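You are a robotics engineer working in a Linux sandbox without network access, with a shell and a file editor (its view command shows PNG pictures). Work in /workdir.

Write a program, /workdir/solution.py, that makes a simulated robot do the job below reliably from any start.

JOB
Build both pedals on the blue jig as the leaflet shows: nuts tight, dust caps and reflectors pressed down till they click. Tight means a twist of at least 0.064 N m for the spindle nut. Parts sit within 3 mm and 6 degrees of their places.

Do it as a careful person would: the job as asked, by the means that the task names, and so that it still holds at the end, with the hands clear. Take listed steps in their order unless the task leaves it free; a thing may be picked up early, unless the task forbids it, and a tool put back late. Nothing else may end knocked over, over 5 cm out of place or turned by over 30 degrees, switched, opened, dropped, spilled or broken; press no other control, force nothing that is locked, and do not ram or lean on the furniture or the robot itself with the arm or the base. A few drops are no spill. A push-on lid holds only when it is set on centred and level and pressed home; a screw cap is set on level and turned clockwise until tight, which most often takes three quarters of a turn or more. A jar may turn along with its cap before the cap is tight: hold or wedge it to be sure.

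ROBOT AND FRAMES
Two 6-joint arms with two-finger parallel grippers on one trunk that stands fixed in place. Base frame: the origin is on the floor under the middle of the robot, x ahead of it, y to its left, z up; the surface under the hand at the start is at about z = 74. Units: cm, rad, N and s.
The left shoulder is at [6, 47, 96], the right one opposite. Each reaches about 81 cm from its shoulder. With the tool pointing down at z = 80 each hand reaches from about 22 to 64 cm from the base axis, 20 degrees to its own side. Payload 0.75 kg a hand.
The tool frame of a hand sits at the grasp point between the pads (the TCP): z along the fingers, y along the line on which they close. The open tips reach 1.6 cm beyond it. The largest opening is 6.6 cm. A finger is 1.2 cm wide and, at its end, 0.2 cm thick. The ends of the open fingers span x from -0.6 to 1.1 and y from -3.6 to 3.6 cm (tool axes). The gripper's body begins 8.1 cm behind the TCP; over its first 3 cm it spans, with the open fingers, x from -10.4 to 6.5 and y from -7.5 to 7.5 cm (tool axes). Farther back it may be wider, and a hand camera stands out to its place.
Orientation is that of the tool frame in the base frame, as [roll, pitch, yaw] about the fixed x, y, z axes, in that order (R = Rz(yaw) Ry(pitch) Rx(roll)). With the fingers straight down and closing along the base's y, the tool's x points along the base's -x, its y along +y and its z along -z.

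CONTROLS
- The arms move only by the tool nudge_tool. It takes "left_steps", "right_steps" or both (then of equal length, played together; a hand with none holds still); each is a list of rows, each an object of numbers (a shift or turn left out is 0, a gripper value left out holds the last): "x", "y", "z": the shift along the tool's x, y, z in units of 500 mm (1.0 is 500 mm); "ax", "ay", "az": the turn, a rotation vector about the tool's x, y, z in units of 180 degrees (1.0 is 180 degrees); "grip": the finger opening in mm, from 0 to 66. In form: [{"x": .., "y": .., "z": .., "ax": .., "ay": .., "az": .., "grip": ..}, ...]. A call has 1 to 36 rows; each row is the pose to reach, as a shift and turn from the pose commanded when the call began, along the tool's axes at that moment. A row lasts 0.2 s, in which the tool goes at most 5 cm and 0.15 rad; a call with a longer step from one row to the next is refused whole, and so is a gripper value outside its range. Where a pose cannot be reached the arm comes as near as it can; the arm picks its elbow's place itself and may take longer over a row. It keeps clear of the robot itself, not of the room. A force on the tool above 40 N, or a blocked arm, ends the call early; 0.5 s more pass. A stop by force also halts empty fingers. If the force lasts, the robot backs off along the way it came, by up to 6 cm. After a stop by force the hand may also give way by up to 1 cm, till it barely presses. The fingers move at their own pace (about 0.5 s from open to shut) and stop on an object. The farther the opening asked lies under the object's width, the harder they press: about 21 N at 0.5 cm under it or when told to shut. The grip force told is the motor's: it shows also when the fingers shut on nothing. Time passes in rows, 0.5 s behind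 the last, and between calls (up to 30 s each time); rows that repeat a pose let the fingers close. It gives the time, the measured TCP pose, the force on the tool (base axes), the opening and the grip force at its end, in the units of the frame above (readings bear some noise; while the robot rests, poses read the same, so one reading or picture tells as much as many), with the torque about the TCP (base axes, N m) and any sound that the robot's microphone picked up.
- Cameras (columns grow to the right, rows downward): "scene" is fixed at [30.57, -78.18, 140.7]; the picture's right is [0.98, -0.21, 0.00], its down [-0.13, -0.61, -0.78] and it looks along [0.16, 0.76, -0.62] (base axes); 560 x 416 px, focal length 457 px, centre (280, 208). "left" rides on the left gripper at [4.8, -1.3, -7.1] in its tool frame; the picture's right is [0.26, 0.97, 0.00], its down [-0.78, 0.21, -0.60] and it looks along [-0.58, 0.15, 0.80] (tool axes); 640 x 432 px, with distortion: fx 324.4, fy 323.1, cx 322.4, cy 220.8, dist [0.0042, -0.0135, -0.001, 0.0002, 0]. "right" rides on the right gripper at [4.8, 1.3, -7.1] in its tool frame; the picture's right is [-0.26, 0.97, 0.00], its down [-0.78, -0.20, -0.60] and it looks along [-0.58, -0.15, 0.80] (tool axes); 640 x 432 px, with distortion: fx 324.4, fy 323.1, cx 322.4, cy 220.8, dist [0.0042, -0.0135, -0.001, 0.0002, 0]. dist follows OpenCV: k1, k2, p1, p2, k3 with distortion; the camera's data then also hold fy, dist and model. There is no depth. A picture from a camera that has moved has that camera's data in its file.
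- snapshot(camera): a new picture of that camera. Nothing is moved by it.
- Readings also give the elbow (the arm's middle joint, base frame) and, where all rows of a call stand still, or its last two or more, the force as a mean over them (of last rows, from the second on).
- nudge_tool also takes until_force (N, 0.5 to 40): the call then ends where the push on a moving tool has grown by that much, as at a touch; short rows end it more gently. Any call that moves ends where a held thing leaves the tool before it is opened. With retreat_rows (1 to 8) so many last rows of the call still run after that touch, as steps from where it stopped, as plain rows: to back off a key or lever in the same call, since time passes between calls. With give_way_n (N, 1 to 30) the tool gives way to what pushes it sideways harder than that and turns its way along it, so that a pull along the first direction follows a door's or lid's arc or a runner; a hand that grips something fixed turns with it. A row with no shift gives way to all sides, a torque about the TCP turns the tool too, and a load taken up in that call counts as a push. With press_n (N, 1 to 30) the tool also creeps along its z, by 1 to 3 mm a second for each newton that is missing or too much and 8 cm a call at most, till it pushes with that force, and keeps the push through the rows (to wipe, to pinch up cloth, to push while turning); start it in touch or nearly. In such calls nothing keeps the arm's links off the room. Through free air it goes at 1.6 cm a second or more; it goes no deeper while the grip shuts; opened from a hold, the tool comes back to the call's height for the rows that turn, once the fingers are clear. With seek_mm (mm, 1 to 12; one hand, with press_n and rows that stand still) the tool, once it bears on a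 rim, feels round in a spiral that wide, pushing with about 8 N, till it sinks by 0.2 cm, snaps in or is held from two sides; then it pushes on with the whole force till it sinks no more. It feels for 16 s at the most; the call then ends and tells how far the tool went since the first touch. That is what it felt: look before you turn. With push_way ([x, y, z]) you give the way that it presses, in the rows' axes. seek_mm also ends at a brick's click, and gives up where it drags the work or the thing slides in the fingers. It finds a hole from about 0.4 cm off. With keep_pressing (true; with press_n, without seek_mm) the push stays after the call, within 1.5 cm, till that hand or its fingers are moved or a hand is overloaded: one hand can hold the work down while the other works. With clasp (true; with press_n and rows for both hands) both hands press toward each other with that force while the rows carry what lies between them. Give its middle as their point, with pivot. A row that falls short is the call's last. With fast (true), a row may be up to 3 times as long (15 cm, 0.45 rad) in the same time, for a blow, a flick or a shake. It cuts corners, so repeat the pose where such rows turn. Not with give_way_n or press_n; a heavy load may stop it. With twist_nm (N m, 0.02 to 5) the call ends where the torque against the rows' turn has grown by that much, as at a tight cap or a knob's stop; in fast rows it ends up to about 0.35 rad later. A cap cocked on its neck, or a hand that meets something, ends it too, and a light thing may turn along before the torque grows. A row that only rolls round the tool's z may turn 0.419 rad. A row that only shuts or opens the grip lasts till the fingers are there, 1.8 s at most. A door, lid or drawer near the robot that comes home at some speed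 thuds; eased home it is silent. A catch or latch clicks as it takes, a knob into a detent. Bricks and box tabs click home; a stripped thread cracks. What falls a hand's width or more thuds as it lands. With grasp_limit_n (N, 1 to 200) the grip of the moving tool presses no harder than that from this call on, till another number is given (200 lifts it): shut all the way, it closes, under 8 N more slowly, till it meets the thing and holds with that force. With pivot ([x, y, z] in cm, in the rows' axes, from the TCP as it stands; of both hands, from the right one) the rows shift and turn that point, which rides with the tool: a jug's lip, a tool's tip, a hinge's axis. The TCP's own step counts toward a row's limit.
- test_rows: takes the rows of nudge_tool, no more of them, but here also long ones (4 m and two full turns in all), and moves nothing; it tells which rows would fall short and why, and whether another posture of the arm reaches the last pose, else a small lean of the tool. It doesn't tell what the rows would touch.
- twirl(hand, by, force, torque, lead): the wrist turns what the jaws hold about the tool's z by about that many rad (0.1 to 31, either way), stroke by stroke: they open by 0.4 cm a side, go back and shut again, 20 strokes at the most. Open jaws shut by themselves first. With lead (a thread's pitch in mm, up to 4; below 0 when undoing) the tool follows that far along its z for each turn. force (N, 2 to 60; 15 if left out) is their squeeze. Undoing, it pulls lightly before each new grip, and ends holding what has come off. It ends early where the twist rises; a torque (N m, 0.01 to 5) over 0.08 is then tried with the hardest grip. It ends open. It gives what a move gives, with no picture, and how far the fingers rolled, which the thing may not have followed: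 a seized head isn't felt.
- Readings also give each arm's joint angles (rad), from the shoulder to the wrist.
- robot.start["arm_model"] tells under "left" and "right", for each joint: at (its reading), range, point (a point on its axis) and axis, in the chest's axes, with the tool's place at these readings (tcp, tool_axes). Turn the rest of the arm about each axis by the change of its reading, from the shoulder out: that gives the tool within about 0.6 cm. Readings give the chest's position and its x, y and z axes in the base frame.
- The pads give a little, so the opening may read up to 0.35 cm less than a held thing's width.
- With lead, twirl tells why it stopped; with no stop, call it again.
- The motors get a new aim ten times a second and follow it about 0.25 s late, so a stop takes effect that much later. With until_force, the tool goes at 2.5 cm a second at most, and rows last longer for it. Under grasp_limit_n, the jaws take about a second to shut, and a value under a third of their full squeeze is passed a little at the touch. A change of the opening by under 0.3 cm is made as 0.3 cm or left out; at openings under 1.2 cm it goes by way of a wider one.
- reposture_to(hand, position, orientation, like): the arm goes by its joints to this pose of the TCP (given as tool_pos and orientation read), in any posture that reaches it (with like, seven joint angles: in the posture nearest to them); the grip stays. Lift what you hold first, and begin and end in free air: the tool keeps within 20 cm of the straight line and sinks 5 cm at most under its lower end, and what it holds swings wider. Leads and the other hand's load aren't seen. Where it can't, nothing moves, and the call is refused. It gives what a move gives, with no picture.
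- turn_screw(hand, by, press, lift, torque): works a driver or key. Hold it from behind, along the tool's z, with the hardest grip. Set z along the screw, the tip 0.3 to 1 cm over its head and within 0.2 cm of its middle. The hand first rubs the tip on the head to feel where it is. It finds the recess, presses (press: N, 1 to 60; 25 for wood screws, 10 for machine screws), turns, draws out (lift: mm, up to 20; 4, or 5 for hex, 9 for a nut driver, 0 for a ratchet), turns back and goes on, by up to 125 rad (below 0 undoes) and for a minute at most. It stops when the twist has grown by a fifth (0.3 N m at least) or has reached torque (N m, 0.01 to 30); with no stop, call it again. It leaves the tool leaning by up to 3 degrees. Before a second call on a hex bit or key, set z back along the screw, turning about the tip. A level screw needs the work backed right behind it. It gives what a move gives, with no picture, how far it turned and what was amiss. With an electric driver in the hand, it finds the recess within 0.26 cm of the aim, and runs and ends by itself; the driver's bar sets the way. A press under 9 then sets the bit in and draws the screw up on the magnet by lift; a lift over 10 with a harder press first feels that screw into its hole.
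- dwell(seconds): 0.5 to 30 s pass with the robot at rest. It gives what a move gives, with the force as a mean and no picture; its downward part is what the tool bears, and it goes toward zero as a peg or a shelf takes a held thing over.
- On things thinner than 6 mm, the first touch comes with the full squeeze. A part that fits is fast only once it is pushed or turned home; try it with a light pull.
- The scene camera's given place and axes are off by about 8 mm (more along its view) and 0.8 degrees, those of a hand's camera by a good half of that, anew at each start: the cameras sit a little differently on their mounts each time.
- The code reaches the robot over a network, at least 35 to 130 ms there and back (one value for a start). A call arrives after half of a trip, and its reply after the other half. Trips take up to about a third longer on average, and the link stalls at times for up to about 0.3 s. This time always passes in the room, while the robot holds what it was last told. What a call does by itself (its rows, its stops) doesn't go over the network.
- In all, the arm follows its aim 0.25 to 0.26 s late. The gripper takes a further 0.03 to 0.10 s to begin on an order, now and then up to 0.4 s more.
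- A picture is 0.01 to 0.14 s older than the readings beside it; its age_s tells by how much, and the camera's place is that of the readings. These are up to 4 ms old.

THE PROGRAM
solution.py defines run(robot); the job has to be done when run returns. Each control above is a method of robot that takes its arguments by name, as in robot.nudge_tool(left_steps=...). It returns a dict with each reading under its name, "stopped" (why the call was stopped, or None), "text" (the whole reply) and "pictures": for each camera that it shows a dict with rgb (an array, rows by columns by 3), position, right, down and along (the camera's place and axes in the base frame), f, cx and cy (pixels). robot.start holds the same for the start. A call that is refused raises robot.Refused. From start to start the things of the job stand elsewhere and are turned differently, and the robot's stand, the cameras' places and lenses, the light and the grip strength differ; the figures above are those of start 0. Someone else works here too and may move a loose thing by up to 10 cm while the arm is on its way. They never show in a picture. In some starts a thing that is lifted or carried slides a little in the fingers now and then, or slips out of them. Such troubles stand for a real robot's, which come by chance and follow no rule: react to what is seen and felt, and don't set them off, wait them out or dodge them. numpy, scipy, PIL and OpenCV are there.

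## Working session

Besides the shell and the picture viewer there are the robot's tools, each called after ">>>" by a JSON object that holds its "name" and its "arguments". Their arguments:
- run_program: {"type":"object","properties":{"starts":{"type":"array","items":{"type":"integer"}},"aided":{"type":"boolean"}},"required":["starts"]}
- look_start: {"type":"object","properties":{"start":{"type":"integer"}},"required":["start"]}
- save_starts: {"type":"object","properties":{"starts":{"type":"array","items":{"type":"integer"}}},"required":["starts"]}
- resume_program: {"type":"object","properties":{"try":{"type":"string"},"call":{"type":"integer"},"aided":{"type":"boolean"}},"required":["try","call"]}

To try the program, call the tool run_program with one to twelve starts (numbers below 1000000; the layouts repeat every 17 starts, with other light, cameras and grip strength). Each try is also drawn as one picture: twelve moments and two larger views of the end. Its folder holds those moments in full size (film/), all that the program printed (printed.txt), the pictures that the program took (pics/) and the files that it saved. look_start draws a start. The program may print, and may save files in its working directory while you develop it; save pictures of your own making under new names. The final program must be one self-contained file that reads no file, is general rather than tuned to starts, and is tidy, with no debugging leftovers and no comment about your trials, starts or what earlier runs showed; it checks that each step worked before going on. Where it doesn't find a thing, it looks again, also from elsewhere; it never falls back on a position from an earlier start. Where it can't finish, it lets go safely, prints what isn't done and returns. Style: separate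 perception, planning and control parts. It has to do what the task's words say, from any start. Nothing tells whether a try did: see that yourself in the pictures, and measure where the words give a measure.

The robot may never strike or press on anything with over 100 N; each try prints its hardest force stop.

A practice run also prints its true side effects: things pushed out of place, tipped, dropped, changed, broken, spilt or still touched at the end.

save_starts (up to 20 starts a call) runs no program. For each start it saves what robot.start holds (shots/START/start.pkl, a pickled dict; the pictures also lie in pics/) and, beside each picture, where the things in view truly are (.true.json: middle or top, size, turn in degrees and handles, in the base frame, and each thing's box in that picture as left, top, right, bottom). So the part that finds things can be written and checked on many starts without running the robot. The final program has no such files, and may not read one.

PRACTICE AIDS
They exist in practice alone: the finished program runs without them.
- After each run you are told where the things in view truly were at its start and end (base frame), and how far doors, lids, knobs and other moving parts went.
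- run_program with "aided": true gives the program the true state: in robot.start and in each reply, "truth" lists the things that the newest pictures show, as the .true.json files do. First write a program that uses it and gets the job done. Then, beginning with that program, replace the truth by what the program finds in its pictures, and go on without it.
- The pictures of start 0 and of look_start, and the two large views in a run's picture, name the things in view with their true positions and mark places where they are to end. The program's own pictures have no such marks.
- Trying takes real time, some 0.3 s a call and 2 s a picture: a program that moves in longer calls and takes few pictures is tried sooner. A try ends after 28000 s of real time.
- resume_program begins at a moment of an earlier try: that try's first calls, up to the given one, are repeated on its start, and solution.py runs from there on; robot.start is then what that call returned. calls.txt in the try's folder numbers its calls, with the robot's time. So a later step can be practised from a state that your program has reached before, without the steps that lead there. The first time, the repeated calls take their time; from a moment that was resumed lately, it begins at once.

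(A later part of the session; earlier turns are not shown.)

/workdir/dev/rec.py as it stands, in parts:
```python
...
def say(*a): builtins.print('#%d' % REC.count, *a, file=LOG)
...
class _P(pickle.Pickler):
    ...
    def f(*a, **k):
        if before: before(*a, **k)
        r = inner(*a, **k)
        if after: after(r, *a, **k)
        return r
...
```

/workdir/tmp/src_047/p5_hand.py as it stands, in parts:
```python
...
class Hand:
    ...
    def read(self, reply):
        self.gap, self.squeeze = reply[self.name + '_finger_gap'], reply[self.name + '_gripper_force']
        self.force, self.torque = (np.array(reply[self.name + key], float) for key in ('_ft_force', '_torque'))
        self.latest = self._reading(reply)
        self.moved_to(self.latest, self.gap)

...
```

>>> {"name": "run_program", "arguments": {"starts": [132,133,134,135,136,137,138,139,140,141]}}

```text
start 132: the program ran to its end; ended at 1710 s after 1130 calls; force stops 0; side effects: none; picture: runs/047_start132/film.png
truly, at the start (base frame, cm): pedal spindle middle [65.7, 22.0, 81.7], turned -91.0 degrees; dust seal middle [50.5, 22.2, 76.4], turned -91.0 degrees; inner bearing middle [50.5, 28.0, 76.5], turned -91.0 degrees; pedal body middle [63.4, 10.0, 78.4], turned 125.0 degrees; outer bearing middle [50.6, 33.8, 76.5], turned -91.0 degrees; spindle washer middle [50.7, 39.6, 76.4], turned -91.0 degrees; pedal spindle middle [64.9, -19.4, 81.7], turned -88.0 degrees; dust seal middle [49.7, -19.8, 76.4], turned -88.0 degrees; inner bearing middle [49.9, -25.6, 76.5], turned -88.0 degrees; pedal body middle [69.0, -3.7, 78.4], turned 126.0 degrees; outer bearing middle [50.0, -31.4, 76.5], turned -88.0 degrees; spindle washer middle [50.2, -37.2, 76.4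], turned -88.0 degrees; spindle nut middle [57.7, 22.1, 76.6], turned -91.0 degrees; dust cap middle [45.0, 7.7, 75.0], turned 85.0 degrees; pedal reflector middle [57.8, 33.9, 78.5], turned -91.0 degrees; pedal reflector middle [57.9, 39.7, 78.5], turned -91.0 degrees
truly, at the end (base frame, cm): pedal body middle [54.0, 7.8, 82.2], turned 96.0 degrees; pedal spindle middle [54.0, -5.8, 81.5], turned -94.0 degrees; pedal body middle [54.0, -5.9, 82.2], turned -66.0 degrees; outer bearing middle [54.0, -5.8, 86.4], turned -166.0 degrees; spindle washer middle [54.0, -5.8, 86.7], turned -161.0 degrees; dust cap middle [54.0, 7.7, 87.4], turned -97.0 degrees; pedal reflector middle [57.8, 33.8, 78.5], turned -91.0 degrees; pedal reflector middle [57.8, 39.6, 78.5], turned -91.0 degrees; spindle nut middle [54.0, -5.8, 87.2], turned -78.0 degrees; pedal reflector middle [57.3, -31.4, 78.5], turned -88.0 degrees; pedal reflector middle [57.5, -37.2, 78.5], turned -88.0 degrees; pedal parts board middle [58.5, 30.8, 76.2], turned -91.0 degrees
", line 2155, in press
    self.settle(target(-0.15), tip, tries=3)
    ~~~~~~~~~~~^^^^^^^^^^^^^^^^^^^^^^^^^^^^^
  File "solution.py", line 2589, in f
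    if after: after(r, *a, **k)
              ~~~~~^^^^^^^^^^^^
TypeError: instrument.<locals>.<lambda>() got an unexpected keyword argument 'tries'

Not done: the left pedal's cap, the right pedal's cap, the left pedal's reflector, the lef

start 133: the program ran to its end; ended at 1690 s after 1153 calls; force stops 0; side effects: none; picture: runs/047_start133/film.png
truly, at the start (base frame, cm): pedal spindle middle [63.8, 10.3, 81.7], turned -100.0 degrees; dust seal middle [48.8, 12.8, 76.4], turned -100.0 degrees; inner bearing middle [49.8, 18.5, 76.5], turned -100.0 degrees; pedal body middle [37.6, 21.6, 78.4], turned -54.0 degrees; outer bearing middle [50.8, 24.2, 76.5], turned -100.0 degrees; spindle washer middle [51.7, 29.9, 76.4], turned -100.0 degrees; pedal spindle middle [52.9, -21.2, 81.7], turned -91.0 degrees; dust seal middle [37.7, -20.8, 76.4], turned -91.0 degrees; inner bearing middle [37.6, -26.6, 76.5], turned -91.0 degrees; pedal body middle [60.6, -6.0, 78.4], turned -142.0 degrees; outer bearing middle [37.4, -32.4, 76.5], turned -91.0 degrees; spindle washer middle [37.3, -38.2, 76.4], turned -91.0 degrees; spindle nut middle [55.9, 11.6, 76.6], turned -100.0 degrees; dust cap middle [38.9, 4.3, 75.0], turned -10.0 degrees; pedal reflector middle [57.9, 23.2, 78.5], turned -100.0 degrees; pedal reflector middle [58.9, 28.9, 78.5], turned -100.0 degrees
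truly, at the end (base frame, cm): pedal body middle [54.0, 2.8, 82.2], turned 133.0 degrees; pedal spindle middle [54.0, -10.8, 81.5], turned -94.0 degrees; pedal body middle [54.0, -10.8, 82.2], turned 99.0 degrees; outer bearing middle [54.0, -10.8, 86.4], turned -153.0 degrees; spindle washer middle [54.0, -10.8, 86.7], turned -19.0 degrees; dust cap middle [54.0, 2.8, 87.4], turned 39.0 degrees; pedal reflector middle [57.9, 23.2, 78.5], turned -100.0 degrees; pedal reflector middle [58.8, 28.9, 78.5], turned -100.0 degrees; spindle nut middle [54.0, -10.8, 87.2], turned 32.0 degrees; dust cap middle [70.0, -28.7, 75.0], turned -18.0 degrees; pedal reflector middle [44.7, -32.7, 78.5], turned -92.0 degrees; pedal reflector middle [44.5, -38.5, 78.5], turned -92.0 degrees; pedal parts board middle [45.5, -29.7, 76.2], turned -91.0 degrees
", line 2155, in press
    self.settle(target(-0.15), tip, tries=3)
    ~~~~~~~~~~~^^^^^^^^^^^^^^^^^^^^^^^^^^^^^
  File "solution.py", line 2589, in f
    if after: after(r, *a, **k)
              ~~~~~^^^^^^^^^^^^
TypeError: instrument.<locals>.<lambda>() got an unexpected keyword argument 'tries'

Not done: the left pedal's cap, the right pedal's cap, the left pedal's reflector, the lef

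start 134: the program ran to its end; ended at 1696 s after 1122 calls; force stops 0; side effects: none; picture: runs/047_start134/film.png
truly, at the start (base frame, cm): pedal spindle middle [68.1, 27.0, 81.7], turned -65.0 degrees; dust seal middle [54.4, 20.5, 76.4], turned -65.0 degrees; inner bearing middle [51.9, 25.8, 76.5], turned -65.0 degrees; pedal body middle [38.2, 32.7, 75.1], turned 116.0 degrees; outer bearing middle [49.4, 31.0, 76.5], turned -65.0 degrees; pedal spindle middle [57.8, -22.1, 81.7], turned -91.0 degrees; dust seal middle [42.6, -21.9, 76.4], turned -91.0 degrees; inner bearing middle [42.5, -27.7, 76.5], turned -91.0 degrees; pedal body middle [69.8, -28.4, 78.4], turned 91.0 degrees; outer bearing middle [42.4, -33.5, 76.5], turned -91.0 degrees; spindle washer middle [42.3, -39.3, 76.4], turned -91.0 degrees; spindle nut middle [60.9, 23.6, 76.6], turned -65.0 degrees; dust cap middle [63.4, 30.0, 76.4], turned -9.0 degrees; pedal reflector middle [55.8, 34.3, 78.5], turned -65.0 degrees; pedal reflector middle [53.4, 39.5, 78.5], turned -65.0 degrees; spindle nut middle [49.8, -22.0, 76.6], turned -91.0 degrees
truly, at the end (base frame, cm): pedal body middle [54.0, 7.8, 82.2], turned -91.0 degrees; pedal spindle middle [54.0, -5.8, 81.5], turned -94.0 degrees; pedal body middle [54.0, -5.8, 82.2], turned -83.0 degrees; outer bearing middle [54.0, -5.8, 86.4], turned -142.0 degrees; spindle washer middle [54.0, -5.8, 86.7], turned 65.0 degrees; dust cap middle [54.0, 7.9, 87.4], turned -96.0 degrees; pedal reflector middle [56.2, 34.1, 78.5], turned -64.0 degrees; pedal reflector middle [53.7, 39.3, 78.5], turned -65.0 degrees; spindle nut middle [54.0, -5.8, 87.2], turned 165.0 degrees; dust cap middle [61.2, -10.8, 75.0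], turned 64.0 degrees; pedal reflector middle [49.6, -33.8, 78.5], turned -91.0 degrees; pedal reflector middle [49.5, -39.6, 78.5], turned -91.0 degrees; pedal parts board middle [50.4, -30.8, 76.2], turned -91.0 degrees; pedal parts board middle [58.2, 31.7, 76.2], turned -65.0 degrees
", line 2155, in press
    self.settle(target(-0.15), tip, tries=3)
    ~~~~~~~~~~~^^^^^^^^^^^^^^^^^^^^^^^^^^^^^
  File "solution.py", line 2589, in f
    if after: after(r, *a, **k)
              ~~~~~^^^^^^^^^^^^
TypeError: instrument.<locals>.<lambda>() got an unexpected keyword argument 'tries'

Not done: the left pedal's cap, the right pedal's cap, the left pedal's reflector, the lef

start 135: the program ran to its end; ended at 1845 s after 1165 calls; force stops 0; side effects: none; picture: runs/047_start135/film.png
truly, at the start (base frame, cm): pedal spindle middle [51.4, 19.1, 81.7], turned -107.0 degrees; dust seal middle [36.8, 23.5, 76.4], turned -107.0 degrees; inner bearing middle [38.4, 29.0, 76.5], turned -107.0 degrees; pedal body middle [37.1, 48.6, 78.4], turned -151.0 degrees; outer bearing middle [40.1, 34.6, 76.5], turned -107.0 degrees; spindle washer middle [41.7, 40.1, 76.4], turned -107.0 degrees; pedal spindle middle [62.1, -14.7, 81.7], turned -85.0 degrees; dust seal middle [47.0, -16.1, 76.4], turned -85.0 degrees; inner bearing middle [47.5, -21.9, 76.5], turned -85.0 degrees; pedal body middle [63.5, -39.7, 78.4], turned 35.0 degrees; outer bearing middle [48.0, -27.6, 76.5], turned -85.0 degrees; spindle washer middle [48.6, -33.4, 76.4], turned -85.0 degrees; spindle nut middle [43.7, 21.4, 76.6], turned -107.0 degrees; dust cap middle [59.6, 44.4, 75.0], turned 101.0 degrees; pedal reflector middle [47.0, 32.7, 78.5], turned -107.0 degrees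; pedal reflector middle [48.7, 38.3, 78.5], turned -107.0 degrees
truly, at the end (base frame, cm): pedal body middle [54.0, 7.7, 82.2], turned 9.0 degrees; pedal spindle middle [54.0, -5.8, 81.5], turned -94.0 degrees; dust seal middle [54.0, -5.8, 77.6], turned 13.0 degrees; pedal body middle [54.0, -5.8, 82.2], turned 24.0 degrees; outer bearing middle [54.0, -5.8, 86.4], turned -72.0 degrees; spindle washer middle [54.0, -5.8, 86.7], turned 119.0 degrees; dust cap middle [54.0, 7.8, 87.4], turned -87.0 degrees; pedal reflector middle [47.1, 32.7, 78.5], turned -106.0 degrees; pedal reflector middle [48.7, 38.3, 78.5], turned -106.0 degrees; spindle nut middle [54.0, -5.8, 87.2], turned -135.0 degrees; dust cap middle [47.2, 9.2, 75.0], turned 168.0 degrees; pedal reflector middle [55.2, -27.2, 78.5], turned -85.0 degrees; pedal reflector middle [55.7, -33.0, 78.5], turned -85.0 degrees; pedal parts board middle [47.0, 29.6, 76.2], turned -106.0 degrees
", line 2155, in press
    self.settle(target(-0.15), tip, tries=3)
    ~~~~~~~~~~~^^^^^^^^^^^^^^^^^^^^^^^^^^^^^
  File "solution.py", line 2589, in f
    if after: after(r, *a, **k)
              ~~~~~^^^^^^^^^^^^
TypeError: instrument.<locals>.<lambda>() got an unexpected keyword argument 'tries'

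Not done: the left pedal's cap, the right pedal's cap, the left pedal's reflector, the lef

start 136: the program ran to its end; ended at 1875 s after 1199 calls; force stops 0; side effects: none; picture: runs/047_start136/film.png
truly, at the start (base frame, cm): pedal spindle middle [50.8, 17.9, 81.7], turned -96.0 degrees; dust seal middle [35.7, 19.4, 76.4], turned -96.0 degrees; inner bearing middle [36.3, 25.1, 76.5], turned -96.0 degrees; pedal body middle [55.4, 38.2, 79.8], turned -166.0 degrees; outer bearing middle [36.8, 30.9, 76.5], turned -96.0 degrees; spindle washer middle [37.4, 36.7, 76.4], turned -96.0 degrees; pedal spindle middle [64.0, -16.2, 81.7], turned -88.0 degrees; dust seal middle [48.8, -16.8, 76.4], turned -88.0 degrees; inner bearing middle [49.0, -22.6, 76.5], turned -88.0 degrees; pedal body middle [43.6, -5.1, 78.4], turned 61.0 degrees; outer bearing middle [49.2, -28.4, 76.5], turned -88.0 degrees; spindle washer middle [49.4, -34.2, 76.4], turned -88.0 degrees; spindle nut middle [42.9, 18.7, 76.6], turned -96.0 degrees; dust cap middle [45.2, 44.1, 75.0], turned 4.0 degrees; pedal reflector middle [44.0, 30.4, 78.5], turned -96.0 degrees; pedal reflector middle [44.6, 36.2, 78.5], turned -96.0 degrees
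truly, at the end (base frame, cm): pedal body middle [54.0, 7.8, 82.2], turned 64.0 degrees; pedal spindle middle [54.0, -5.8, 81.5], turned -94.0 degrees; dust seal middle [54.0, -5.8, 77.6], turned -112.0 degrees; pedal body middle [54.0, -5.9, 82.2], turned 53.0 degrees; outer bearing middle [54.0, -5.8, 86.4], turned -31.0 degrees; spindle washer middle [54.0, -5.8, 86.7], turned -179.0 degrees; dust cap middle [54.1, 7.8, 87.4], turned 49.0 degrees; pedal reflector middle [44.2, 30.4, 78.5], turned -95.0 degrees; pedal reflector middle [44.7, 36.2, 78.5], turned -95.0 degrees; spindle nut middle [54.0, -5.8, 87.2], turned -134.0 degrees; dust cap middle [54.4, -41.9, 75.0], turned -5.0 degrees; pedal reflector middle [56.4, -28.3, 78.5], turned -88.0 degrees; pedal reflector middle [56.6, -34.1, 78.5], turned -87.0 degrees; pedal parts board middle [44.7, 27.3, 76.2], turned -95.0 degrees
", line 2155, in press
    self.settle(target(-0.15), tip, tries=3)
    ~~~~~~~~~~~^^^^^^^^^^^^^^^^^^^^^^^^^^^^^
  File "solution.py", line 2589, in f
    if after: after(r, *a, **k)
              ~~~~~^^^^^^^^^^^^
TypeError: instrument.<locals>.<lambda>() got an unexpected keyword argument 'tries'

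Not done: the left pedal's cap, the right pedal's cap, the left pedal's reflector, the lef

start 137: the program ran to its end; ended at 1635 s after 1107 calls; force stops 0; side effects: none; picture: runs/047_start137/film.png
truly, at the start (base frame, cm): pedal spindle middle [68.1, 23.3, 81.7], turned -74.0 degrees; dust seal middle [53.5, 19.2, 76.4], turned -74.0 degrees; inner bearing middle [51.9, 24.8, 76.5], turned -74.0 degrees; pedal body middle [38.6, 30.1, 78.4], turned -2.0 degrees; outer bearing middle [50.4, 30.4, 76.5], turned -74.0 degrees; spindle washer middle [48.8, 36.0, 76.4], turned -74.0 degrees; pedal spindle middle [63.8, -21.8, 81.7], turned -93.0 degrees; dust seal middle [48.6, -20.9, 76.4], turned -93.0 degrees; inner bearing middle [48.3, -26.7, 76.5], turned -93.0 degrees; pedal body middle [38.2, -9.6, 78.4], turned -80.0 degrees; outer bearing middle [47.9, -32.5, 76.5], turned -93.0 degrees; spindle washer middle [47.6, -38.3, 76.4], turned -93.0 degrees; spindle nut middle [60.4, 21.2, 76.6], turned -74.0 degrees; dust cap middle [45.0, 5.4, 75.0], turned 13.0 degrees; pedal reflector middle [57.2, 32.5, 78.5], turned -74.0 degrees; pedal reflector middle [55.7, 38.1, 78.5], turned -74.0 degrees
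truly, at the end (base frame, cm): pedal body middle [54.0, 7.8, 82.2], turned 128.0 degrees; pedal spindle middle [54.0, -5.8, 81.5], turned -94.0 degrees; dust seal middle [54.0, -5.8, 77.6], turned -130.0 degrees; pedal body middle [54.0, -5.8, 82.2], turned -99.0 degrees; outer bearing middle [54.0, -5.8, 86.4], turned -1.0 degrees; spindle washer middle [53.7, -5.8, 86.7], turned 118.0 degrees; dust cap middle [54.0, 7.8, 87.4], turned -60.0 degrees; pedal reflector middle [57.4, 32.5, 78.5], turned -74.0 degrees; pedal reflector middle [55.8, 38.0, 78.5], turned -74.0 degrees; spindle nut middle [54.0, -5.8, 87.2], turned -74.0 degrees; dust cap middle [63.7, 2.9, 75.0], turned -1.0 degrees; pedal reflector middle [55.1, -33.1, 78.5], turned -94.0 degrees; pedal reflector middle [54.7, -38.9, 78.5], turned -94.0 degrees; pedal parts board middle [56.1, -30.2, 76.2], turned -94.0 degrees
", line 2155, in press
    self.settle(target(-0.15), tip, tries=3)
    ~~~~~~~~~~~^^^^^^^^^^^^^^^^^^^^^^^^^^^^^
  File "solution.py", line 2589, in f
    if after: after(r, *a, **k)
              ~~~~~^^^^^^^^^^^^
TypeError: instrument.<locals>.<lambda>() got an unexpected keyword argument 'tries'

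Not done: the left pedal's cap, the right pedal's cap, the left pedal's reflector, the lef

start 138: the program ran to its end; ended at 1632 s after 1085 calls; force stops 0; side effects: none; picture: runs/047_start138/film.png
truly, at the start (base frame, cm): pedal spindle middle [60.6, 19.7, 81.7], turned -83.0 degrees; dust seal middle [45.5, 17.9, 76.4], turned -83.0 degrees; inner bearing middle [44.8, 23.7, 76.5], turned -83.0 degrees; pedal body middle [48.7, 10.3, 78.4], turned 106.0 degrees; outer bearing middle [44.2, 29.5, 76.5], turned -83.0 degrees; spindle washer middle [43.5, 35.2, 76.4], turned -83.0 degrees; pedal spindle middle [62.2, -18.8, 81.7], turned -84.0 degrees; dust seal middle [47.1, -20.5, 76.4], turned -84.0 degrees; inner bearing middle [47.8, -26.2, 76.5], turned -84.0 degrees; pedal body middle [39.5, -9.9, 78.4], turned 33.0 degrees; spindle nut middle [52.6, 18.8, 76.6], turned -83.0 degrees; dust cap middle [65.6, 7.1, 75.0], turned -22.0 degrees; pedal reflector middle [51.3, 30.5, 78.5], turned -83.0 degrees; pedal reflector middle [50.6, 36.2, 78.5], turned -83.0 degrees; spindle nut middle [54.3, -19.7, 76.6], turned -84.0 degrees; dust cap middle [41.8, 4.7, 75.0], turned -5.0 degrees
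truly, at the end (base frame, cm): pedal body middle [54.0, 7.8, 82.2], turned -80.0 degrees; pedal spindle middle [54.0, -5.8, 81.5], turned -94.0 degrees; dust seal middle [54.0, -5.8, 77.6], turned -131.0 degrees; pedal body middle [54.1, -5.8, 82.2], turned -94.0 degrees; outer bearing middle [54.0, -5.8, 86.4], turned 164.0 degrees; spindle washer middle [54.0, -5.8, 86.8], turned 142.0 degrees; dust cap middle [54.1, 7.8, 87.4], turned 7.0 degrees; pedal reflector middle [51.2, 30.5, 78.5], turned -84.0 degrees; pedal reflector middle [50.6, 36.3, 78.5], turned -84.0 degrees; spindle nut middle [54.0, -5.8, 87.2], turned -27.0 degrees; dust cap middle [41.8, 4.7, 75.0], turned -5.0 degrees; pedal reflector middle [55.8, -31.3, 78.5], turned -84.0 degrees; pedal reflector middle [56.4, -37.1, 78.5], turned -84.0 degrees; pedal parts board middle [52.3, 27.7, 76.2], turned -84.0 degrees; pedal parts board middle [56.3, -28.2, 76.2], turned -84.0 degrees
", line 2155, in press
    self.settle(target(-0.15), tip, tries=3)
    ~~~~~~~~~~~^^^^^^^^^^^^^^^^^^^^^^^^^^^^^
  File "solution.py", line 2589, in f
    if after: after(r, *a, **k)
              ~~~~~^^^^^^^^^^^^
TypeError: instrument.<locals>.<lambda>() got an unexpected keyword argument 'tries'

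Not done: the left pedal's cap, the right pedal's cap, the left pedal's reflector, the lef

start 139: the program ran to its end; ended at 1630 s after 1120 calls; force stops 0; side effects: none; picture: runs/047_start139/film.png
truly, at the start (base frame, cm): pedal spindle middle [67.4, 22.5, 81.7], turned -70.0 degrees; dust seal middle [53.1, 17.4, 76.4], turned -70.0 degrees; inner bearing middle [51.1, 22.8, 76.5], turned -70.0 degrees; pedal body middle [63.3, 0.9, 78.4], turned -170.0 degrees; outer bearing middle [49.1, 28.3, 76.5], turned -70.0 degrees; spindle washer middle [47.2, 33.7, 76.4], turned -70.0 degrees; pedal spindle middle [58.8, -20.3, 81.7], turned -87.0 degrees; dust seal middle [43.6, -21.1, 76.4], turned -87.0 degrees; inner bearing middle [43.9, -26.9, 76.5], turned -87.0 degrees; pedal body middle [45.6, -48.9, 78.4], turned 145.0 degrees; outer bearing middle [44.2, -32.7, 76.5], turned -87.0 degrees; spindle washer middle [44.5, -38.5, 76.4], turned -87.0 degrees; spindle nut middle [59.8, 19.8, 76.6], turned -70.0 degrees; dust cap middle [38.8, 36.1, 75.0], turned 31.0 degrees; pedal reflector middle [55.9, 30.9, 78.5], turned -70.0 degrees; pedal reflector middle [53.9, 36.4, 78.5], turned -70.0 degrees
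truly, at the end (base frame, cm): pedal body middle [54.0, 2.8, 82.2], turned -130.0 degrees; pedal spindle middle [54.0, -10.8, 81.5], turned -94.0 degrees; pedal body middle [54.0, -10.7, 82.2], turned -136.0 degrees; outer bearing middle [54.0, -10.8, 86.4], turned 16.0 degrees; spindle washer middle [54.0, -10.7, 86.7], turned 159.0 degrees; dust cap middle [54.0, 2.8, 87.4], turned -96.0 degrees; pedal reflector middle [55.7, 31.0, 78.5], turned -71.0 degrees; pedal reflector middle [53.8, 36.5, 78.5], turned -71.0 degrees; spindle nut middle [54.0, -10.8, 87.2], turned -85.0 degrees; dust cap middle [40.8, -6.7, 75.0], turned -48.0 degrees; pedal reflector middle [51.4, -32.5, 78.5], turned -87.0 degrees; pedal reflector middle [51.7, -38.3, 78.5], turned -87.0 degrees; pedal parts board middle [52.1, -29.5, 76.2], turned -87.0 degrees
", line 2155, in press
    self.settle(target(-0.15), tip, tries=3)
    ~~~~~~~~~~~^^^^^^^^^^^^^^^^^^^^^^^^^^^^^
  File "solution.py", line 2589, in f
    if after: after(r, *a, **k)
              ~~~~~^^^^^^^^^^^^
TypeError: instrument.<locals>.<lambda>() got an unexpected keyword argument 'tries'

Not done: the left pedal's cap, the right pedal's cap, the left pedal's reflector, the lef

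start 140: the program ran to its end; ended at 1603 s after 1094 calls; force stops 0; side effects: none; picture: runs/047_start140/film.png
truly, at the start (base frame, cm): pedal spindle middle [57.6, 22.6, 81.7], turned -105.0 degrees; dust seal middle [43.0, 26.5, 76.4], turned -105.0 degrees; inner bearing middle [44.5, 32.1, 76.5], turned -105.0 degrees; pedal body middle [67.6, 4.1, 78.4], turned 121.0 degrees; outer bearing middle [45.9, 37.7, 76.5], turned -105.0 degrees; spindle washer middle [47.4, 43.3, 76.4], turned -105.0 degrees; pedal spindle middle [64.0, -19.2, 81.7], turned -101.0 degrees; dust seal middle [49.0, -16.4, 76.4], turned -101.0 degrees; inner bearing middle [48.0, -22.1, 76.5], turned -101.0 degrees; pedal body middle [64.2, -34.1, 79.8], turned 47.0 degrees; outer bearing middle [46.9, -27.8, 76.5], turned -101.0 degrees; spindle washer middle [45.8, -33.5, 76.4], turned -101.0 degrees; spindle nut middle [49.9, 24.7, 76.6], turned -105.0 degrees; dust cap middle [38.5, 13.1, 75.0], turned 104.0 degrees; pedal reflector middle [53.0, 36.1, 78.5], turned -105.0 degrees; pedal reflector middle [54.5, 41.7, 78.5], turned -105.0 degrees
truly, at the end (base frame, cm): pedal body middle [54.0, 7.7, 82.2], turned 4.0 degrees; pedal spindle middle [54.0, -5.8, 81.5], turned -94.0 degrees; dust seal middle [54.0, -5.8, 77.6], turned 176.0 degrees; pedal body middle [54.0, -5.8, 82.2], turned 32.0 degrees; outer bearing middle [54.0, -5.8, 86.4], turned -95.0 degrees; spindle washer middle [54.0, -5.8, 86.7], turned -53.0 degrees; dust cap middle [54.0, 7.7, 87.4], turned 13.0 degrees; pedal reflector middle [53.1, 36.0, 78.5], turned -105.0 degrees; pedal reflector middle [54.6, 41.6, 78.5], turned -105.0 degrees; spindle nut middle [54.0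, -5.8, 87.2], turned -135.0 degrees; dust cap middle [38.1, -36.5, 75.0], turned 82.0 degrees; pedal reflector middle [53.9, -29.3, 78.5], turned -101.0 degrees; pedal reflector middle [52.8, -35.0, 78.5], turned -101.0 degrees; pedal parts board middle [53.1, 32.9, 76.2], turned -105.0 degrees
", line 2155, in press
    self.settle(target(-0.15), tip, tries=3)
    ~~~~~~~~~~~^^^^^^^^^^^^^^^^^^^^^^^^^^^^^
  File "solution.py", line 2589, in f
    if after: after(r, *a, **k)
              ~~~~~^^^^^^^^^^^^
TypeError: instrument.<locals>.<lambda>() got an unexpected keyword argument 'tries'

Not done: the left pedal's cap, the right pedal's cap, the left pedal's reflector, the lef

start 141: the program ran to its end; ended at 1747 s after 1220 calls; force stops 0; side effects: none; picture: runs/047_start141/film.png
truly, at the start (base frame, cm): pedal spindle middle [65.3, 20.9, 81.7], turned -91.0 degrees; dust seal middle [50.1, 21.1, 76.4], turned -91.0 degrees; inner bearing middle [50.1, 26.9, 76.5], turned -91.0 degrees; pedal body middle [66.8, 38.7, 79.8], turned 150.0 degrees; outer bearing middle [50.2, 32.7, 76.5], turned -91.0 degrees; spindle washer middle [50.2, 38.5, 76.4], turned -91.0 degrees; pedal spindle middle [50.1, -15.8, 81.7], turned -96.0 degrees; dust seal middle [35.0, -14.2, 76.4], turned -96.0 degrees; inner bearing middle [34.4, -20.0, 76.5], turned -96.0 degrees; pedal body middle [38.5, -42.7, 75.1], turned -179.0 degrees; outer bearing middle [33.8, -25.7, 76.5], turned -96.0 degrees; spindle washer middle [33.2, -31.5, 76.4], turned -96.0 degrees; spindle nut middle [57.3, 21.0, 76.6], turned -91.0 degrees; dust cap middle [40.3, 27.4, 75.0], turned -63.0 degrees; pedal reflector middle [57.4, 32.8, 78.5], turned -91.0 degrees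; pedal reflector middle [57.4, 38.6, 78.5], turned -91.0 degrees
truly, at the end (base frame, cm): pedal body middle [54.0, 7.8, 82.2], turned -5.0 degrees; pedal spindle middle [54.0, -5.8, 81.5], turned -94.0 degrees; dust seal middle [54.0, -5.8, 77.6], turned -176.0 degrees; pedal body middle [54.0, -5.8, 82.2], turned 144.0 degrees; outer bearing middle [54.0, -5.8, 86.4], turned -159.0 degrees; spindle washer middle [54.0, -5.8, 86.7], turned -128.0 degrees; dust cap middle [54.0, 7.8, 87.4], turned 159.0 degrees; pedal reflector middle [57.5, 38.6, 78.5], turned -90.0 degrees; spindle nut middle [54.0, -5.8, 87.2], turned 165.0 degrees; dust cap middle [59.1, -27.4, 75.0], turned 118.0 degrees; pedal reflector middle [40.9, -26.7, 78.5], turned -96.0 degrees; pedal reflector middle [40.3, -32.4, 78.5], turned -96.0 degrees; pedal parts board middle [42.1, -23.8, 76.2], turned -96.0 degrees
", line 2155, in press
    self.settle(target(-0.15), tip, tries=3)
    ~~~~~~~~~~~^^^^^^^^^^^^^^^^^^^^^^^^^^^^^
  File "solution.py", line 2589, in f
    if after: after(r, *a, **k)
              ~~~~~^^^^^^^^^^^^
TypeError: instrument.<locals>.<lambda>() got an unexpected keyword argument 'tries'

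Not done: the left pedal's cap, the right pedal's cap, the left pedal's reflector, the lef
```

```bash
cd /workdir; sed -n 35,100p dev/rec.py; for k in $(seq 132 141); do echo "== $k"; grep -E "MISHAP|STOP" runs/047_start$k/log.txt | grep -v "neither hand" | cut -c1-140 | head; done
```

```text
    class U(pickle.Unpickler):
        def persistent_load(s, k): return robot if k == 'robot' else globals()[k[6:]] if k.startswith('class') else SHAPES[k[6:]]
    return U(open(path, 'rb')).load()
def draw(view):
    os.makedirs('v', exist_ok=True); zero = view.belief.zero()
    cv2.imwrite('v/%d.jpg' % view.number, view.rgb[..., ::-1], [cv2.IMWRITE_JPEG_QUALITY, 96])
    pts = [view._motion(o, zero)[0] for o in view.outlines([t for t in view.things if t.name != 'tray' or 1], zero, 4.0)]
    np.save('v/%d.npy' % view.number, np.vstack(pts).astype(np.float32) if pts else np.zeros((0, 2)))
def hook(cls, name, before=None, after=None):
    inner = cls.__dict__[name]; static = isinstance(inner, staticmethod); inner = getattr(cls, name)
    def f(*a, **k):
        if before: before(*a, **k)
        r = inner(*a, **k)
        if after: after(r, *a, **k)
        return r
    setattr(cls, name, staticmethod(f) if static else f)
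def att(T): return 'az %.0f lean %.0f at %s' % (math.atan2(T[1, 2], T[0, 2]) / DEG, math.atan2(-T[2, 0], -T[2, 2]) / DEG, T[:3, 3].round(1))
def where(p): return '%s %s %s tilt %.0f yaw %.0f' % (p.name, getattr(p, 'state', 'FIXED'), apply(p.pose, p.shape.middle).round(1), angle_between(p.axis, EZ) / DEG, math.atan2(p.pose[1, 0], p.pose[0, 0]) / DEG)
def instrument():
    def numbered(r, scene, hand): r.number = REC.count; r.notes = []
    hook(Scene, 'view', after=numbered)
    hook(View, 'fit', after=lambda r, v, things, *a: hasattr(v, 'notes') and v.count and v.notes.append('%s %.2f/%d' % (things[0].name[:5], r, v.count)))
    hook(View, 'track', after=lambda r, v, t, *a: say('  track %s %.2f/%d' % (t.name, r, v.count), (t.local[:3, 3], turn_vector(t.local[:3, :3]) / DEG) if t.parent and t.state == 'held' else where(t)) or (getattr(t, 'state', 0) != 'held' and draw(v)))
    hook(Worker, 'look', after=lambda v, w, *a, **k: (say('  look', w.hand.name, *v.notes), draw(v)))
    hook(Scene, 'spot', after=lambda r, s, p, views, *a: (say('spot', r, where(p), [(v.number, v.notes[-1]) for v in views[-3:] if v.notes]), [draw(v.recall(s.things)) for v in views]))
    hook(Scene, 'find_flats', before=lambda p, views: say('flats', [int(2 * np.argmin(v.recall().shading_errors(p, np.arange(-90, 90, 2) * DEG)) - 90) for v in views]))
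    hook(Hunt, 'leads', after=lambda r, h, *a: say('leads', [apply(T, h.shape.middle).round(1) for T in r]))
    hook(Job, 'leg', after=lambda l, s, place, detour=None: l.hand is None or say('plan %.1f' % l.cost, l.hand.name, 'final' if l.final else 'REST', 'pt', l.grasp.point, 'skew %.0f way %s' % (np.linalg.norm(l.grasp.skew) / DEG, l.grasp.ways[0]), att(place.part.pose @ l.grasp.tool), '->', att(l.target @ l.grasp.tool)))
    hook(Worker, '_feel', after=lambda r, w, place, *a: say(' feel', r[0][:2] * 10, 'h %.2f up %.2f' % r[1:], 'F', w.hand.force))
    hook(Worker, '_sink', after=lambda r, w, place, *a: say(' sunk to %.2f' % w._offset(place)[1], 'F', w.hand.force))
    hook(Worker, 'settle', after=lambda r, w, T, pt, *a: say('  settled', (apply(w.hand.tool.pose, pt) - apply(T, pt)) * 10, 'F', w.hand.force))
    hook(Arm, 'grip', after=lambda r, a, o, *x, **k: say('  grip', o, 'gap', a.hand.gap, 'N', a.hand.squeeze, 'Fz', a.hand.force[2], 'tz', a.hand.torque[2]))
    hook(Arm, 'push', after=lambda r, a, T, pt, way, fs: say(' push', max(fs), r, (apply(a.hand.tool.pose, pt) - apply(T, pt)) * 10, 'F', a.hand.force, 'gap', a.hand.gap))
    hook(Worker, '_twist', after=lambda r, w, idle: say('  twist %.3f' % r, 'gap', w.hand.gap, 'Fz', w.hand.force[2], 'z %.2f' % w.hand.latest[2, 3]))
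    hook(Worker, '_stroke', after=lambda r, w, t, step, idle: say(' stroke', 'tight' if r else 'free' if w.hand.gap > 1.05 else 'lost', 'from %.0f' % (step / DEG), 'n', len(idle)))
    hook(Job, 'bring_forward', before=lambda j, place: say('== FORWARD', place))
    for n in ('inspect', 'pick', 'insert', 'set_down', 'press', 'sweep', 'tighten'): hook(Worker, n, before=lambda w, *a, n=n: say(n.upper(), w.hand.name))
    hook(Worker, 'sweep', after=lambda r, w, body, by, *a: say('swept by %.0f' % (by / DEG), where(body)))
    hook(Job, 'find', before=lambda j, p, *a: say('FIND', where(p)))
    hook(Job, 'build', before=lambda j, place: (say('== BUILD', place, 't=%.0f cpu=%.0f' % (REC.clock, time.process_time())), checkpoint(j)))
    hook(Job, 'explore', after=lambda r, j: (say('jig', j.scene.jig.position, 'leaflet', j.scene.leaflet.position), checkpoint(j)))
    def mishap(s, *a): Exception.__init__(s, *a); say('MISHAP', *a)
    Mishap.__init__ = mishap
class Halt(Exception): pass
def run(robot):
    global REC
    REC = Recorder(robot); instrument(); path = globals().get('RESUME')
    if path: REC.count = int(os.path.basename(path)[:-4])
    job = restore(path, REC) if path else Job(REC)
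    if 'prepare' in globals(): prepare(job)
    try: job.work()
    except Halt: pass
    except Exception: say(traceback.format_exc()); print(traceback.format_exc()[-600:])
    say('END t=%.0f cpu=%.0f' % (REC.clock, time.process_time())); checkpoint(job); job.finish()
== 132
== 133
== 134
== 135
#1121 MISHAP the fingers missed the cap
== 136
== 137
== 138
== 139
== 140
== 141
```

```bash
cd /workdir; cat dev/dry.py | head -80; python dev/st.py 047
```

```text
"""dry.py N...: the whole job on a kinematic stand-in, vision stubbed out, from the survey checkpoints"""
import sys, os, pickle, glob, time
N = int(sys.argv[1]); os.makedirs(f'/workdir/tmp/dry{N}', exist_ok=True); os.chdir(f'/workdir/tmp/dry{N}')
if os.path.exists('log.txt'): os.remove('log.txt')
exec(compile(''.join(open(f).read() for f in sorted(glob.glob('/workdir/src/p*.py'))) + open('/workdir/dev/rec.py').read(), 'all.py', 'exec'))
class Fake:
    class Refused(Exception): pass
    def __init__(s, n):
        s.start = pickle.load(open(f'/workdir/shots/{n}/start.pkl', 'rb')); s.state = dict(s.start); s.cmd = {}; s.t = 0; s.width = 0; s.click = False
    def nudge_tool(s, **k):
        h = 'left' if 'left_steps' in k else 'right'; r = k[h + '_steps'][-1]; s.t += .7 + .2 * len(k[h + '_steps'])
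        T = s.cmd[h] = s.cmd[h] @ pose(50 * np.array([r[a] for a in 'xyz']), turn(math.pi * np.array([r['a' + a] for a in 'xyz'])))
        s.state.update({h + '_tool_pos': T[:3, 3], h + '_orientation': Rotation.from_matrix(T[:3, :3]).as_euler('xyz'), 'stopped': None, 'clock': s.t, h + '_ft_force': [0, 0, 0]})
        if 'grip' in r: s.state[h + '_finger_gap'] = max(r['grip'] / 10, s.width)
        return dict(s.state, **({'heard': 'snap'} if s.click else {}))
fake = Fake(N); REC = Recorder(fake)
ck = sorted(glob.glob(f'/workdir/runs/03[56]_start{N}/ck/*.pkl'))[0]; job = restore(ck, REC)
for h in job.scene.hands: h.links.parent = getattr(h.links, 'base', None) or h.links.parent
for w in job.workers.values(): w.arm.command = fake.cmd[w.hand.name] = w.hand.latest; fake.state[w.hand.name + '_finger_gap'] = w.hand.gap
Arm._band = lambda s, q, h: np.zeros(6)
class Dummy:
    count = 100
    def fit(s, *a): return 1
    def track(s, *a): return 1
Worker.look = lambda s, skip=None, spun=None: Dummy()
Worker._caught = lambda *a: True
hook(Job, 'bring_forward', before=lambda j, place: say('== BUILD', str(place) + '(early)', 't=0'))
Scene.check_loose = lambda *a: None
Scene.confirms = staticmethod(lambda *a: True)
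Place.clicked = False
Dummy.presence = lambda *a: 1
def spot(s, part, *a): part.state = 'free'; return True
Scene.spot = spot
draw = lambda v: None
def setw(w): fake.width = w
hook(Worker, 'pick', before=lambda w, part, g: setw(g.width))
hook(Worker, '_let_go', before=lambda w: setw(0))
hook(Worker, 'press', before=lambda *a: setw(0))
def push(a, *x): a.clicks += 1; return True
Arm.push = push
def tighten(w, nut, pedal, axes):
    w.travel(backed(pad_pose(apply(pedal.sway.pose, 12.5 * EZ), axes, .3), 4), 2.3); w.move(pad_pose(apply(pedal.sway.pose, 12.5 * EZ), axes, .3)); say('tighten', w.hand.name, att(w.hand.tool.pose))
Worker.tighten = lambda w, nut, pedal, axes, idle: tighten(w, nut, pedal, axes)
Place.wrench = None
job.sights = 1
for p in job.scene.parts: p.failures = []; p.tray = p.home = None
job.scene.jig.shape = jig_shape()
def inserted(r, w, place, goal): pass
hook(Job, 'leg', after=lambda l, s, place, detour=None: l.hand is None or say('plan %.1f' % l.cost, l.hand.name, 'final' if l.final else 'REST', 'pt', l.grasp.point, 'skew %.0f way %s' % (np.linalg.norm(l.grasp.skew) / DEG, l.grasp.ways[0]), att(place.part.pose @ l.grasp.tool), '->', att(l.target @ l.grasp.tool)))
hook(Planner, 'fingertips', after=lambda r, *a, **k: say('tips', r[0].name, att(pose(axes=r[1]))))
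hook(Worker, 'sweep', after=lambda r, w, body, by, *a: say('swept by %.0f' % (by / DEG), w.hand.name, where(body)))
hook(Job, 'build', before=lambda j, place: say('== BUILD', place, 't=%.0f cpu=%.0f' % (REC.clock, time.process_time())))
def mishap(s, *a): Exception.__init__(s, *a); say('MISHAP', *a)
Mishap.__init__ = mishap
def watch(a, path, *x, **k):
    w = job.workers[a.hand]
    if len(path) > 5 and k.get('free', True):
        rooms = np.array([job.planner.room(a.hand, a.hand.tool_at(q), a.hand.gap, w.load) for q in path])
        if rooms[:, 0].min() < .5: say('  TIGHT', rooms.min(0))
    bad = np.abs(a.kinematics.confine(np.array(path)) - path).max(1) > .002
    if bad.any(): say('  LIMIT', np.array(path)[bad][0])
hook(Arm, 'follow', before=watch)
if len(sys.argv) > 2:
    import cProfile; cProfile.run('job.work()', 'prof')
else: job.work()
job.finish(); say('END t=%.0f cpu=%.0f' % (REC.clock, time.process_time()))
                  132        133        134        135        136        137        138        139        140        141
explore          38/0       38/0       38/0       40/0       40/0       37/0       39/0       37/0       37/0       37/0
fwd               0/0        0/0        0/0        0/0        0/0        0/0       76/0        0/0        0/0        0/0
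spindle l        79/3       76/3       99/7       77/2       91/3       73/2       44/2       92/3       83/3       69/2
spindle r        52/3       47/2       46/2       45/2       55/2       47/2       45/2       54/3       41/2       96/6
seal l           64/2       60/3       69/2       59/2       88/2       79/2       56/2       66/2       66/2       75/2
seal r           61/3       55/2       56/2       79/2       89/2       64/2       63/2       54/2       77/2       65/2
inner b l        63/2       59/2       72/2       53/2       62/2       52/2       65/2       52/2       61/2       63/2
inner b r        55/2       58/2       56/2       58/2       56/2       52/2       58/3       50/2       53/2       60/3
body l           74/3       75/3       75/3       70/2       68/2       63/2       64/2       70/2       62/2       74/2
body r           84/6       70/2       73/2       95/4       76/3       67/2       78/3       77/4       86/2       79/2
sweep            12/0       15/0                  15/0       27/0       25/0                  12/0       14/0           
outer b l        49/2       87/9       56/3       50/2       51/2       49/2       52/4       47/2       71/8       63/4
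outer b r        56/3       47/2       54/4       57/4       57/3       59/4       56/4       49/2       46/2       70/6
washer l         49/3       59/2       54/2       59/4       54/3       47/3       44/2       55/4       44/2       62/3
washer r         55/4       51/2       68/4       62/4       69/4       64/3       51/3       43/2       45/3       44/2
nut l            73/5       58/5       64/5       68/3       73/5       50/3       59/3       71/7       61/3       55/5
tighten         627/0      672/0      653/0      686/0      764/0      664/0      627/0      675/0      607/0      688/0
nut r            55/3       62/3       75/7       72/5       67/3       55/5       57/3       47/3       64/3       64/5
cap l           132/8       71/5       57/2     170/2!       57/2       57/2       67/2       45/2       55/2       53/2
press            19/0       17/0       18/0       17/0       19/0       16/0       20/0       19/0       16/0       18/0
```

```bash
cd /workdir; python - <<'EOF'
s=open('dev/rec.py').read()
s=s.replace('''        if before: before(*a, **k)
        r = inner(*a, **k)
        if after: after(r, *a, **k)
        return r''','''        if before: safely(before, *a, **k)
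        r = inner(*a, **k)
        if after: safely(after, r, *a, **k)
        return r''')
s=s.replace("def hook(cls,","""def safely(f, *a, **k):
    try: f(*a, **k)
    except (Halt, Mishap): raise
    except Exception as e: say('HOOK ERROR', repr(e)[:150])
def hook(cls,""")
s=s.replace("lambda r, w, T, pt, *a: say('  settled'","lambda r, w, T, pt, *a, **k: say('  settled'")
open('dev/rec.py','w').write(s)
EOF
awk '/BUILD the right pedal.s washer/{p=1} /BUILD the left pedal.s nut/{p=0} p' runs/047_start137/log.txt | cut -c1-170 | tail -n 28; ls runs/047_start137/ck | tr '\n' ' '; grep -n "BUILD" runs/047_start137/log.txt | tail -n 5
```

```text
#503   settled [ 1.34 -0.    0.63] F [ 5.9 -0.1 -1.8]
#504   grip 0 gap 1.46 N 32.5 Fz 0.1 tz -0.12
#506   track washer 0.89/78 (array([ 0.11, -0.01,  1.38]), array([ 98.57, 116.22,  29.11]))
#506   look right tray 0.91/101
#506 plan 0.4 right final pt [0.  0.  0.1] skew 0 way 0 az 95 lean -34 at [ 48.3 -38.6  80.1] -> az 19 lean -33 at [53.7 -5.7 88.7]
#506 INSERT right
#509   track washer 0.80/69 (array([ 0.12, -0.01,  1.38]), array([ 98.38, 116.43,  28.9 ]))
#509   track body 0.75/111 body built [54.5 -5.4 82.2] tilt 0 yaw 87
#509   look right jig 0.86/643 tray 0.89/117 tray 0.95/54
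#511   track washer 0.83/74 (array([ 0.12, -0.01,  1.38]), array([ 98.41, 116.57,  28.72]))
#511   look right jig 0.86/772 tray 0.88/112 tray 0.93/38
#513   track washer 0.80/75 (array([ 0.12, -0.01,  1.39]), array([ 98.63, 116.69,  28.49]))
#513   track body 0.67/115 body built [54.5 -5.4 82.3] tilt 0 yaw 87
#513   look right jig 0.86/675 tray 0.88/112 tray 0.93/37
#513  feel [0.11 1.38] h 13.38 up -0.00 F [1.5 0.7 1.8]
#516  sunk to 12.49 F [-2.8 -2.   5. ]
#517   track washer 0.80/64 (array([ 0.12, -0.01,  1.38]), array([ 98.62, 116.86,  28.34]))
#517   track body 0.71/126 body built [54.6 -5.4 82.3] tilt 0 yaw 87
#517   look right jig 0.85/669 tray 0.89/108 tray 0.93/39
#517  feel [-1.31  1.93] h 12.49 up 0.00 F [-2.8 -2.   5. ]
#521  sunk to 12.09 F [0.5 0.5 1.8]
#522   track washer 0.81/54 (array([ 0.12, -0.01,  1.38]), array([ 98.68, 117.03,  28.14]))
#522   track body 0.67/157 body built [54.5 -5.4 82.3] tilt 0 yaw 87
#522   look right jig 0.86/626 tray 0.89/80 tray 0.93/38
#522  feel [0.75 0.09] h 12.09 up 0.01 F [0.5 0.5 1.8]
#524   grip 2.6 gap 2.63 N 0.1 Fz 0.9 tz 0.01
#526   track body 0.74/254 body built [54.5 -5.4 82.2] tilt 0 yaw 87
#526   look right jig 0.85/842 tray 0.90/115 tray 0.93/41
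1061.pkl 1106.pkl 162.pkl 208.pkl 249.pkl 27.pkl 287.pkl 331.pkl 379.pkl 412.pkl 451.pkl 486.pkl 526.pkl 63.pkl 826.pkl 99.pkl 374:#451 == BUILD the left pedal's washer t=674 cpu=235
416:#486 == BUILD the right pedal's washer t=722 cpu=250
458:#526 == BUILD the left pedal's nut t=786 cpu=267
772:#826 == BUILD the right pedal's nut t=1204 cpu=311
1073:#1061 == BUILD the left pedal's cap t=1557 cpu=352
```

```bash
cd /workdir; sed -n 772,800p runs/047_start137/log.txt | cut -c1-150; sed -n 1040,1072p runs/047_start137/log.txt | cut -c1-150; python dev/vs.py 047_start137 3 1 r526 r528 2>&1 | tail -n 3; ls runs/047_start137/v | sort -n | awk -F. '$2=="jpg" && $1>820 && $1<1065 {printf $1" "}'
```

```text
#826 == BUILD the right pedal's nut t=1204 cpu=311
#826 plan 0.7 right final pt [0.  0.  0.3] skew 0 way 0 az -5 lean -34 at [ 55.5 -21.   77.5] -> az 20 lean -33 at [53.8 -5.7 88.8]
#827 INSPECT right
#829   look right jig 0.80/326 tray 0.93/149
#829   track nut 0.69/50 nut free [ 56.3 -21.   76.6] tilt 1 yaw 25
#829 plan 0.7 right final pt [0.  0.  0.3] skew 0 way 0 az -4 lean -34 at [ 55.5 -21.   77.5] -> az 20 lean -33 at [53.8 -5.7 88.8]
#829 PICK right
#831   look right jig 0.75/187 tray 0.98/141
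#831   track nut 0.68/62 nut free [ 56.3 -21.1  76.6] tilt 1 yaw 25
#833   look right jig 0.82/93 tray 0.98/154
#833   track nut 0.71/69 nut free [ 56.3 -21.1  76.6] tilt 1 yaw 26
#836   settled [0.25 1.02 0.54] F [-2.9 -1.1  2. ]
#837   look right jig 0.89/25 tray 0.97/84
#837   track nut 0.74/69 nut free [ 56.3 -21.1  76.6] tilt 1 yaw 26
#841   settled [ 0.65 -0.02 -0.24] F [-3.7 -2.   0.5]
#842   grip 0 gap 1.21 N 32.7 Fz 1.6 tz 0.0
#844   track nut 0.91/56 (array([-0.05, -0.01,  1.44]), array([-159.08,   43.64,  -46.83]))
#844   look right jig 0.91/31 tray 0.97/125
#844 plan 0.4 right final pt [0.  0.  0.3] skew 0 way 0 az -3 lean -34 at [ 55.7 -20.6  80.5] -> az 19 lean -33 at [53.8 -5.7 88.8]
#844 INSERT right
#846   track nut 0.83/58 (array([-0.04, -0.02,  1.43]), array([-159.27,   43.4 ,  -46.61]))
#846   track body 0.73/114 body built [54.5 -5.4 82.2] tilt 0 yaw 87
#846   look right jig 0.86/806 tray 0.91/31 tray 0.94/50
#848   track nut 0.81/58 (array([-0.03, -0.02,  1.43]), array([-159.57,   43.38,  -45.95]))
#848   look right jig 0.82/972 tray 0.89/26 tray 0.93/38
#850   track nut 0.82/56 (array([-0.03, -0.02,  1.42]), array([-159.57,   43.39,  -45.83]))
#850   track body 0.74/124 body built [54.5 -5.4 82.2] tilt 0 yaw 87
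#850   look right jig 0.82/877 tray 0.88/23 tray 0.93/38
#850  feel [-0.36  1.84] h 13.04 up 0.00 F [-4.9 -4.6 -0.4]
#1030   twist -0.050 gap 1.24 Fz -0.2 z 88.53
#1031   twist 0.010 gap 1.24 Fz 0.9 z 88.49
#1031  stroke free from 12 n 33
#1032   grip 2.3 gap 2.34 N 0.0 Fz 0.2 tz 0.0
#1033   settled [-0.41  0.17  0.6 ] F [-6.4 -4.1 -1.2]
#1034   grip 0 gap 1.24 N 18.9 Fz 0.4 tz -0.03
#1034   twist -0.070 gap 1.24 Fz 0.4 z 88.85
#1035   twist 0.010 gap 1.24 Fz -1.8 z 88.74
#1036   twist -0.040 gap 1.24 Fz -1.9 z 88.66
#1037   twist 0.000 gap 1.24 Fz -0.4 z 88.61
#1038   twist 0.020 gap 1.24 Fz 0.1 z 88.57
#1038  stroke free from 12 n 34
#1039   grip 2.3 gap 2.34 N 0.2 Fz 1.3 tz -0.06
#1040   settled [ 0.03 -0.47  0.74] F [-6.  -4.5 -0.4]
#1041   grip 0 gap 1.24 N 18.7 Fz 0.5 tz -0.02
#1041   twist -0.060 gap 1.24 Fz 0.5 z 88.92
#1042   twist 0.010 gap 1.24 Fz -1.8 z 88.78
#1043   twist -0.030 gap 1.24 Fz -2.4 z 88.68
#1044   twist -0.010 gap 1.24 Fz 1.5 z 88.63
#1045   twist 0.000 gap 1.24 Fz -0.3 z 88.62
#1045  stroke free from 12 n 35
#1046   grip 2.3 gap 2.34 N 0.0 Fz 0.1 tz -0.01
#1047   settled [-0.32 -0.24  0.7 ] F [-6.9 -4.6 -0.4]
#1048   grip 0 gap 1.22 N 18.2 Fz 1.2 tz 0.03
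#1048   twist -0.010 gap 1.22 Fz 1.2 z 88.87
#1049   twist -0.010 gap 1.22 Fz -1.6 z 88.75
#1050   twist -0.010 gap 1.22 Fz -3.3 z 88.68
#1051   twist 0.020 gap 1.22 Fz -0.3 z 88.61
#1056   twist 0.096 gap 1.22 Fz 0.6 z 88.58
#1057  stroke tight from 12 n 35
#1058   grip 2.3 gap 2.32 N 0.1 Fz -0.5 tz 0.07
#1061   track body 0.75/297 body built [54.5 -5.5 82.2] tilt 0 yaw 81
#1061   look right jig 0.85/803 tray 0.94/44 tray 0.96/77
826 829 831 833 837 844 846 848 850 852 854 857 859 863 865 867 891 910 933 952 971 991 1008 1025 1061 1064 
```

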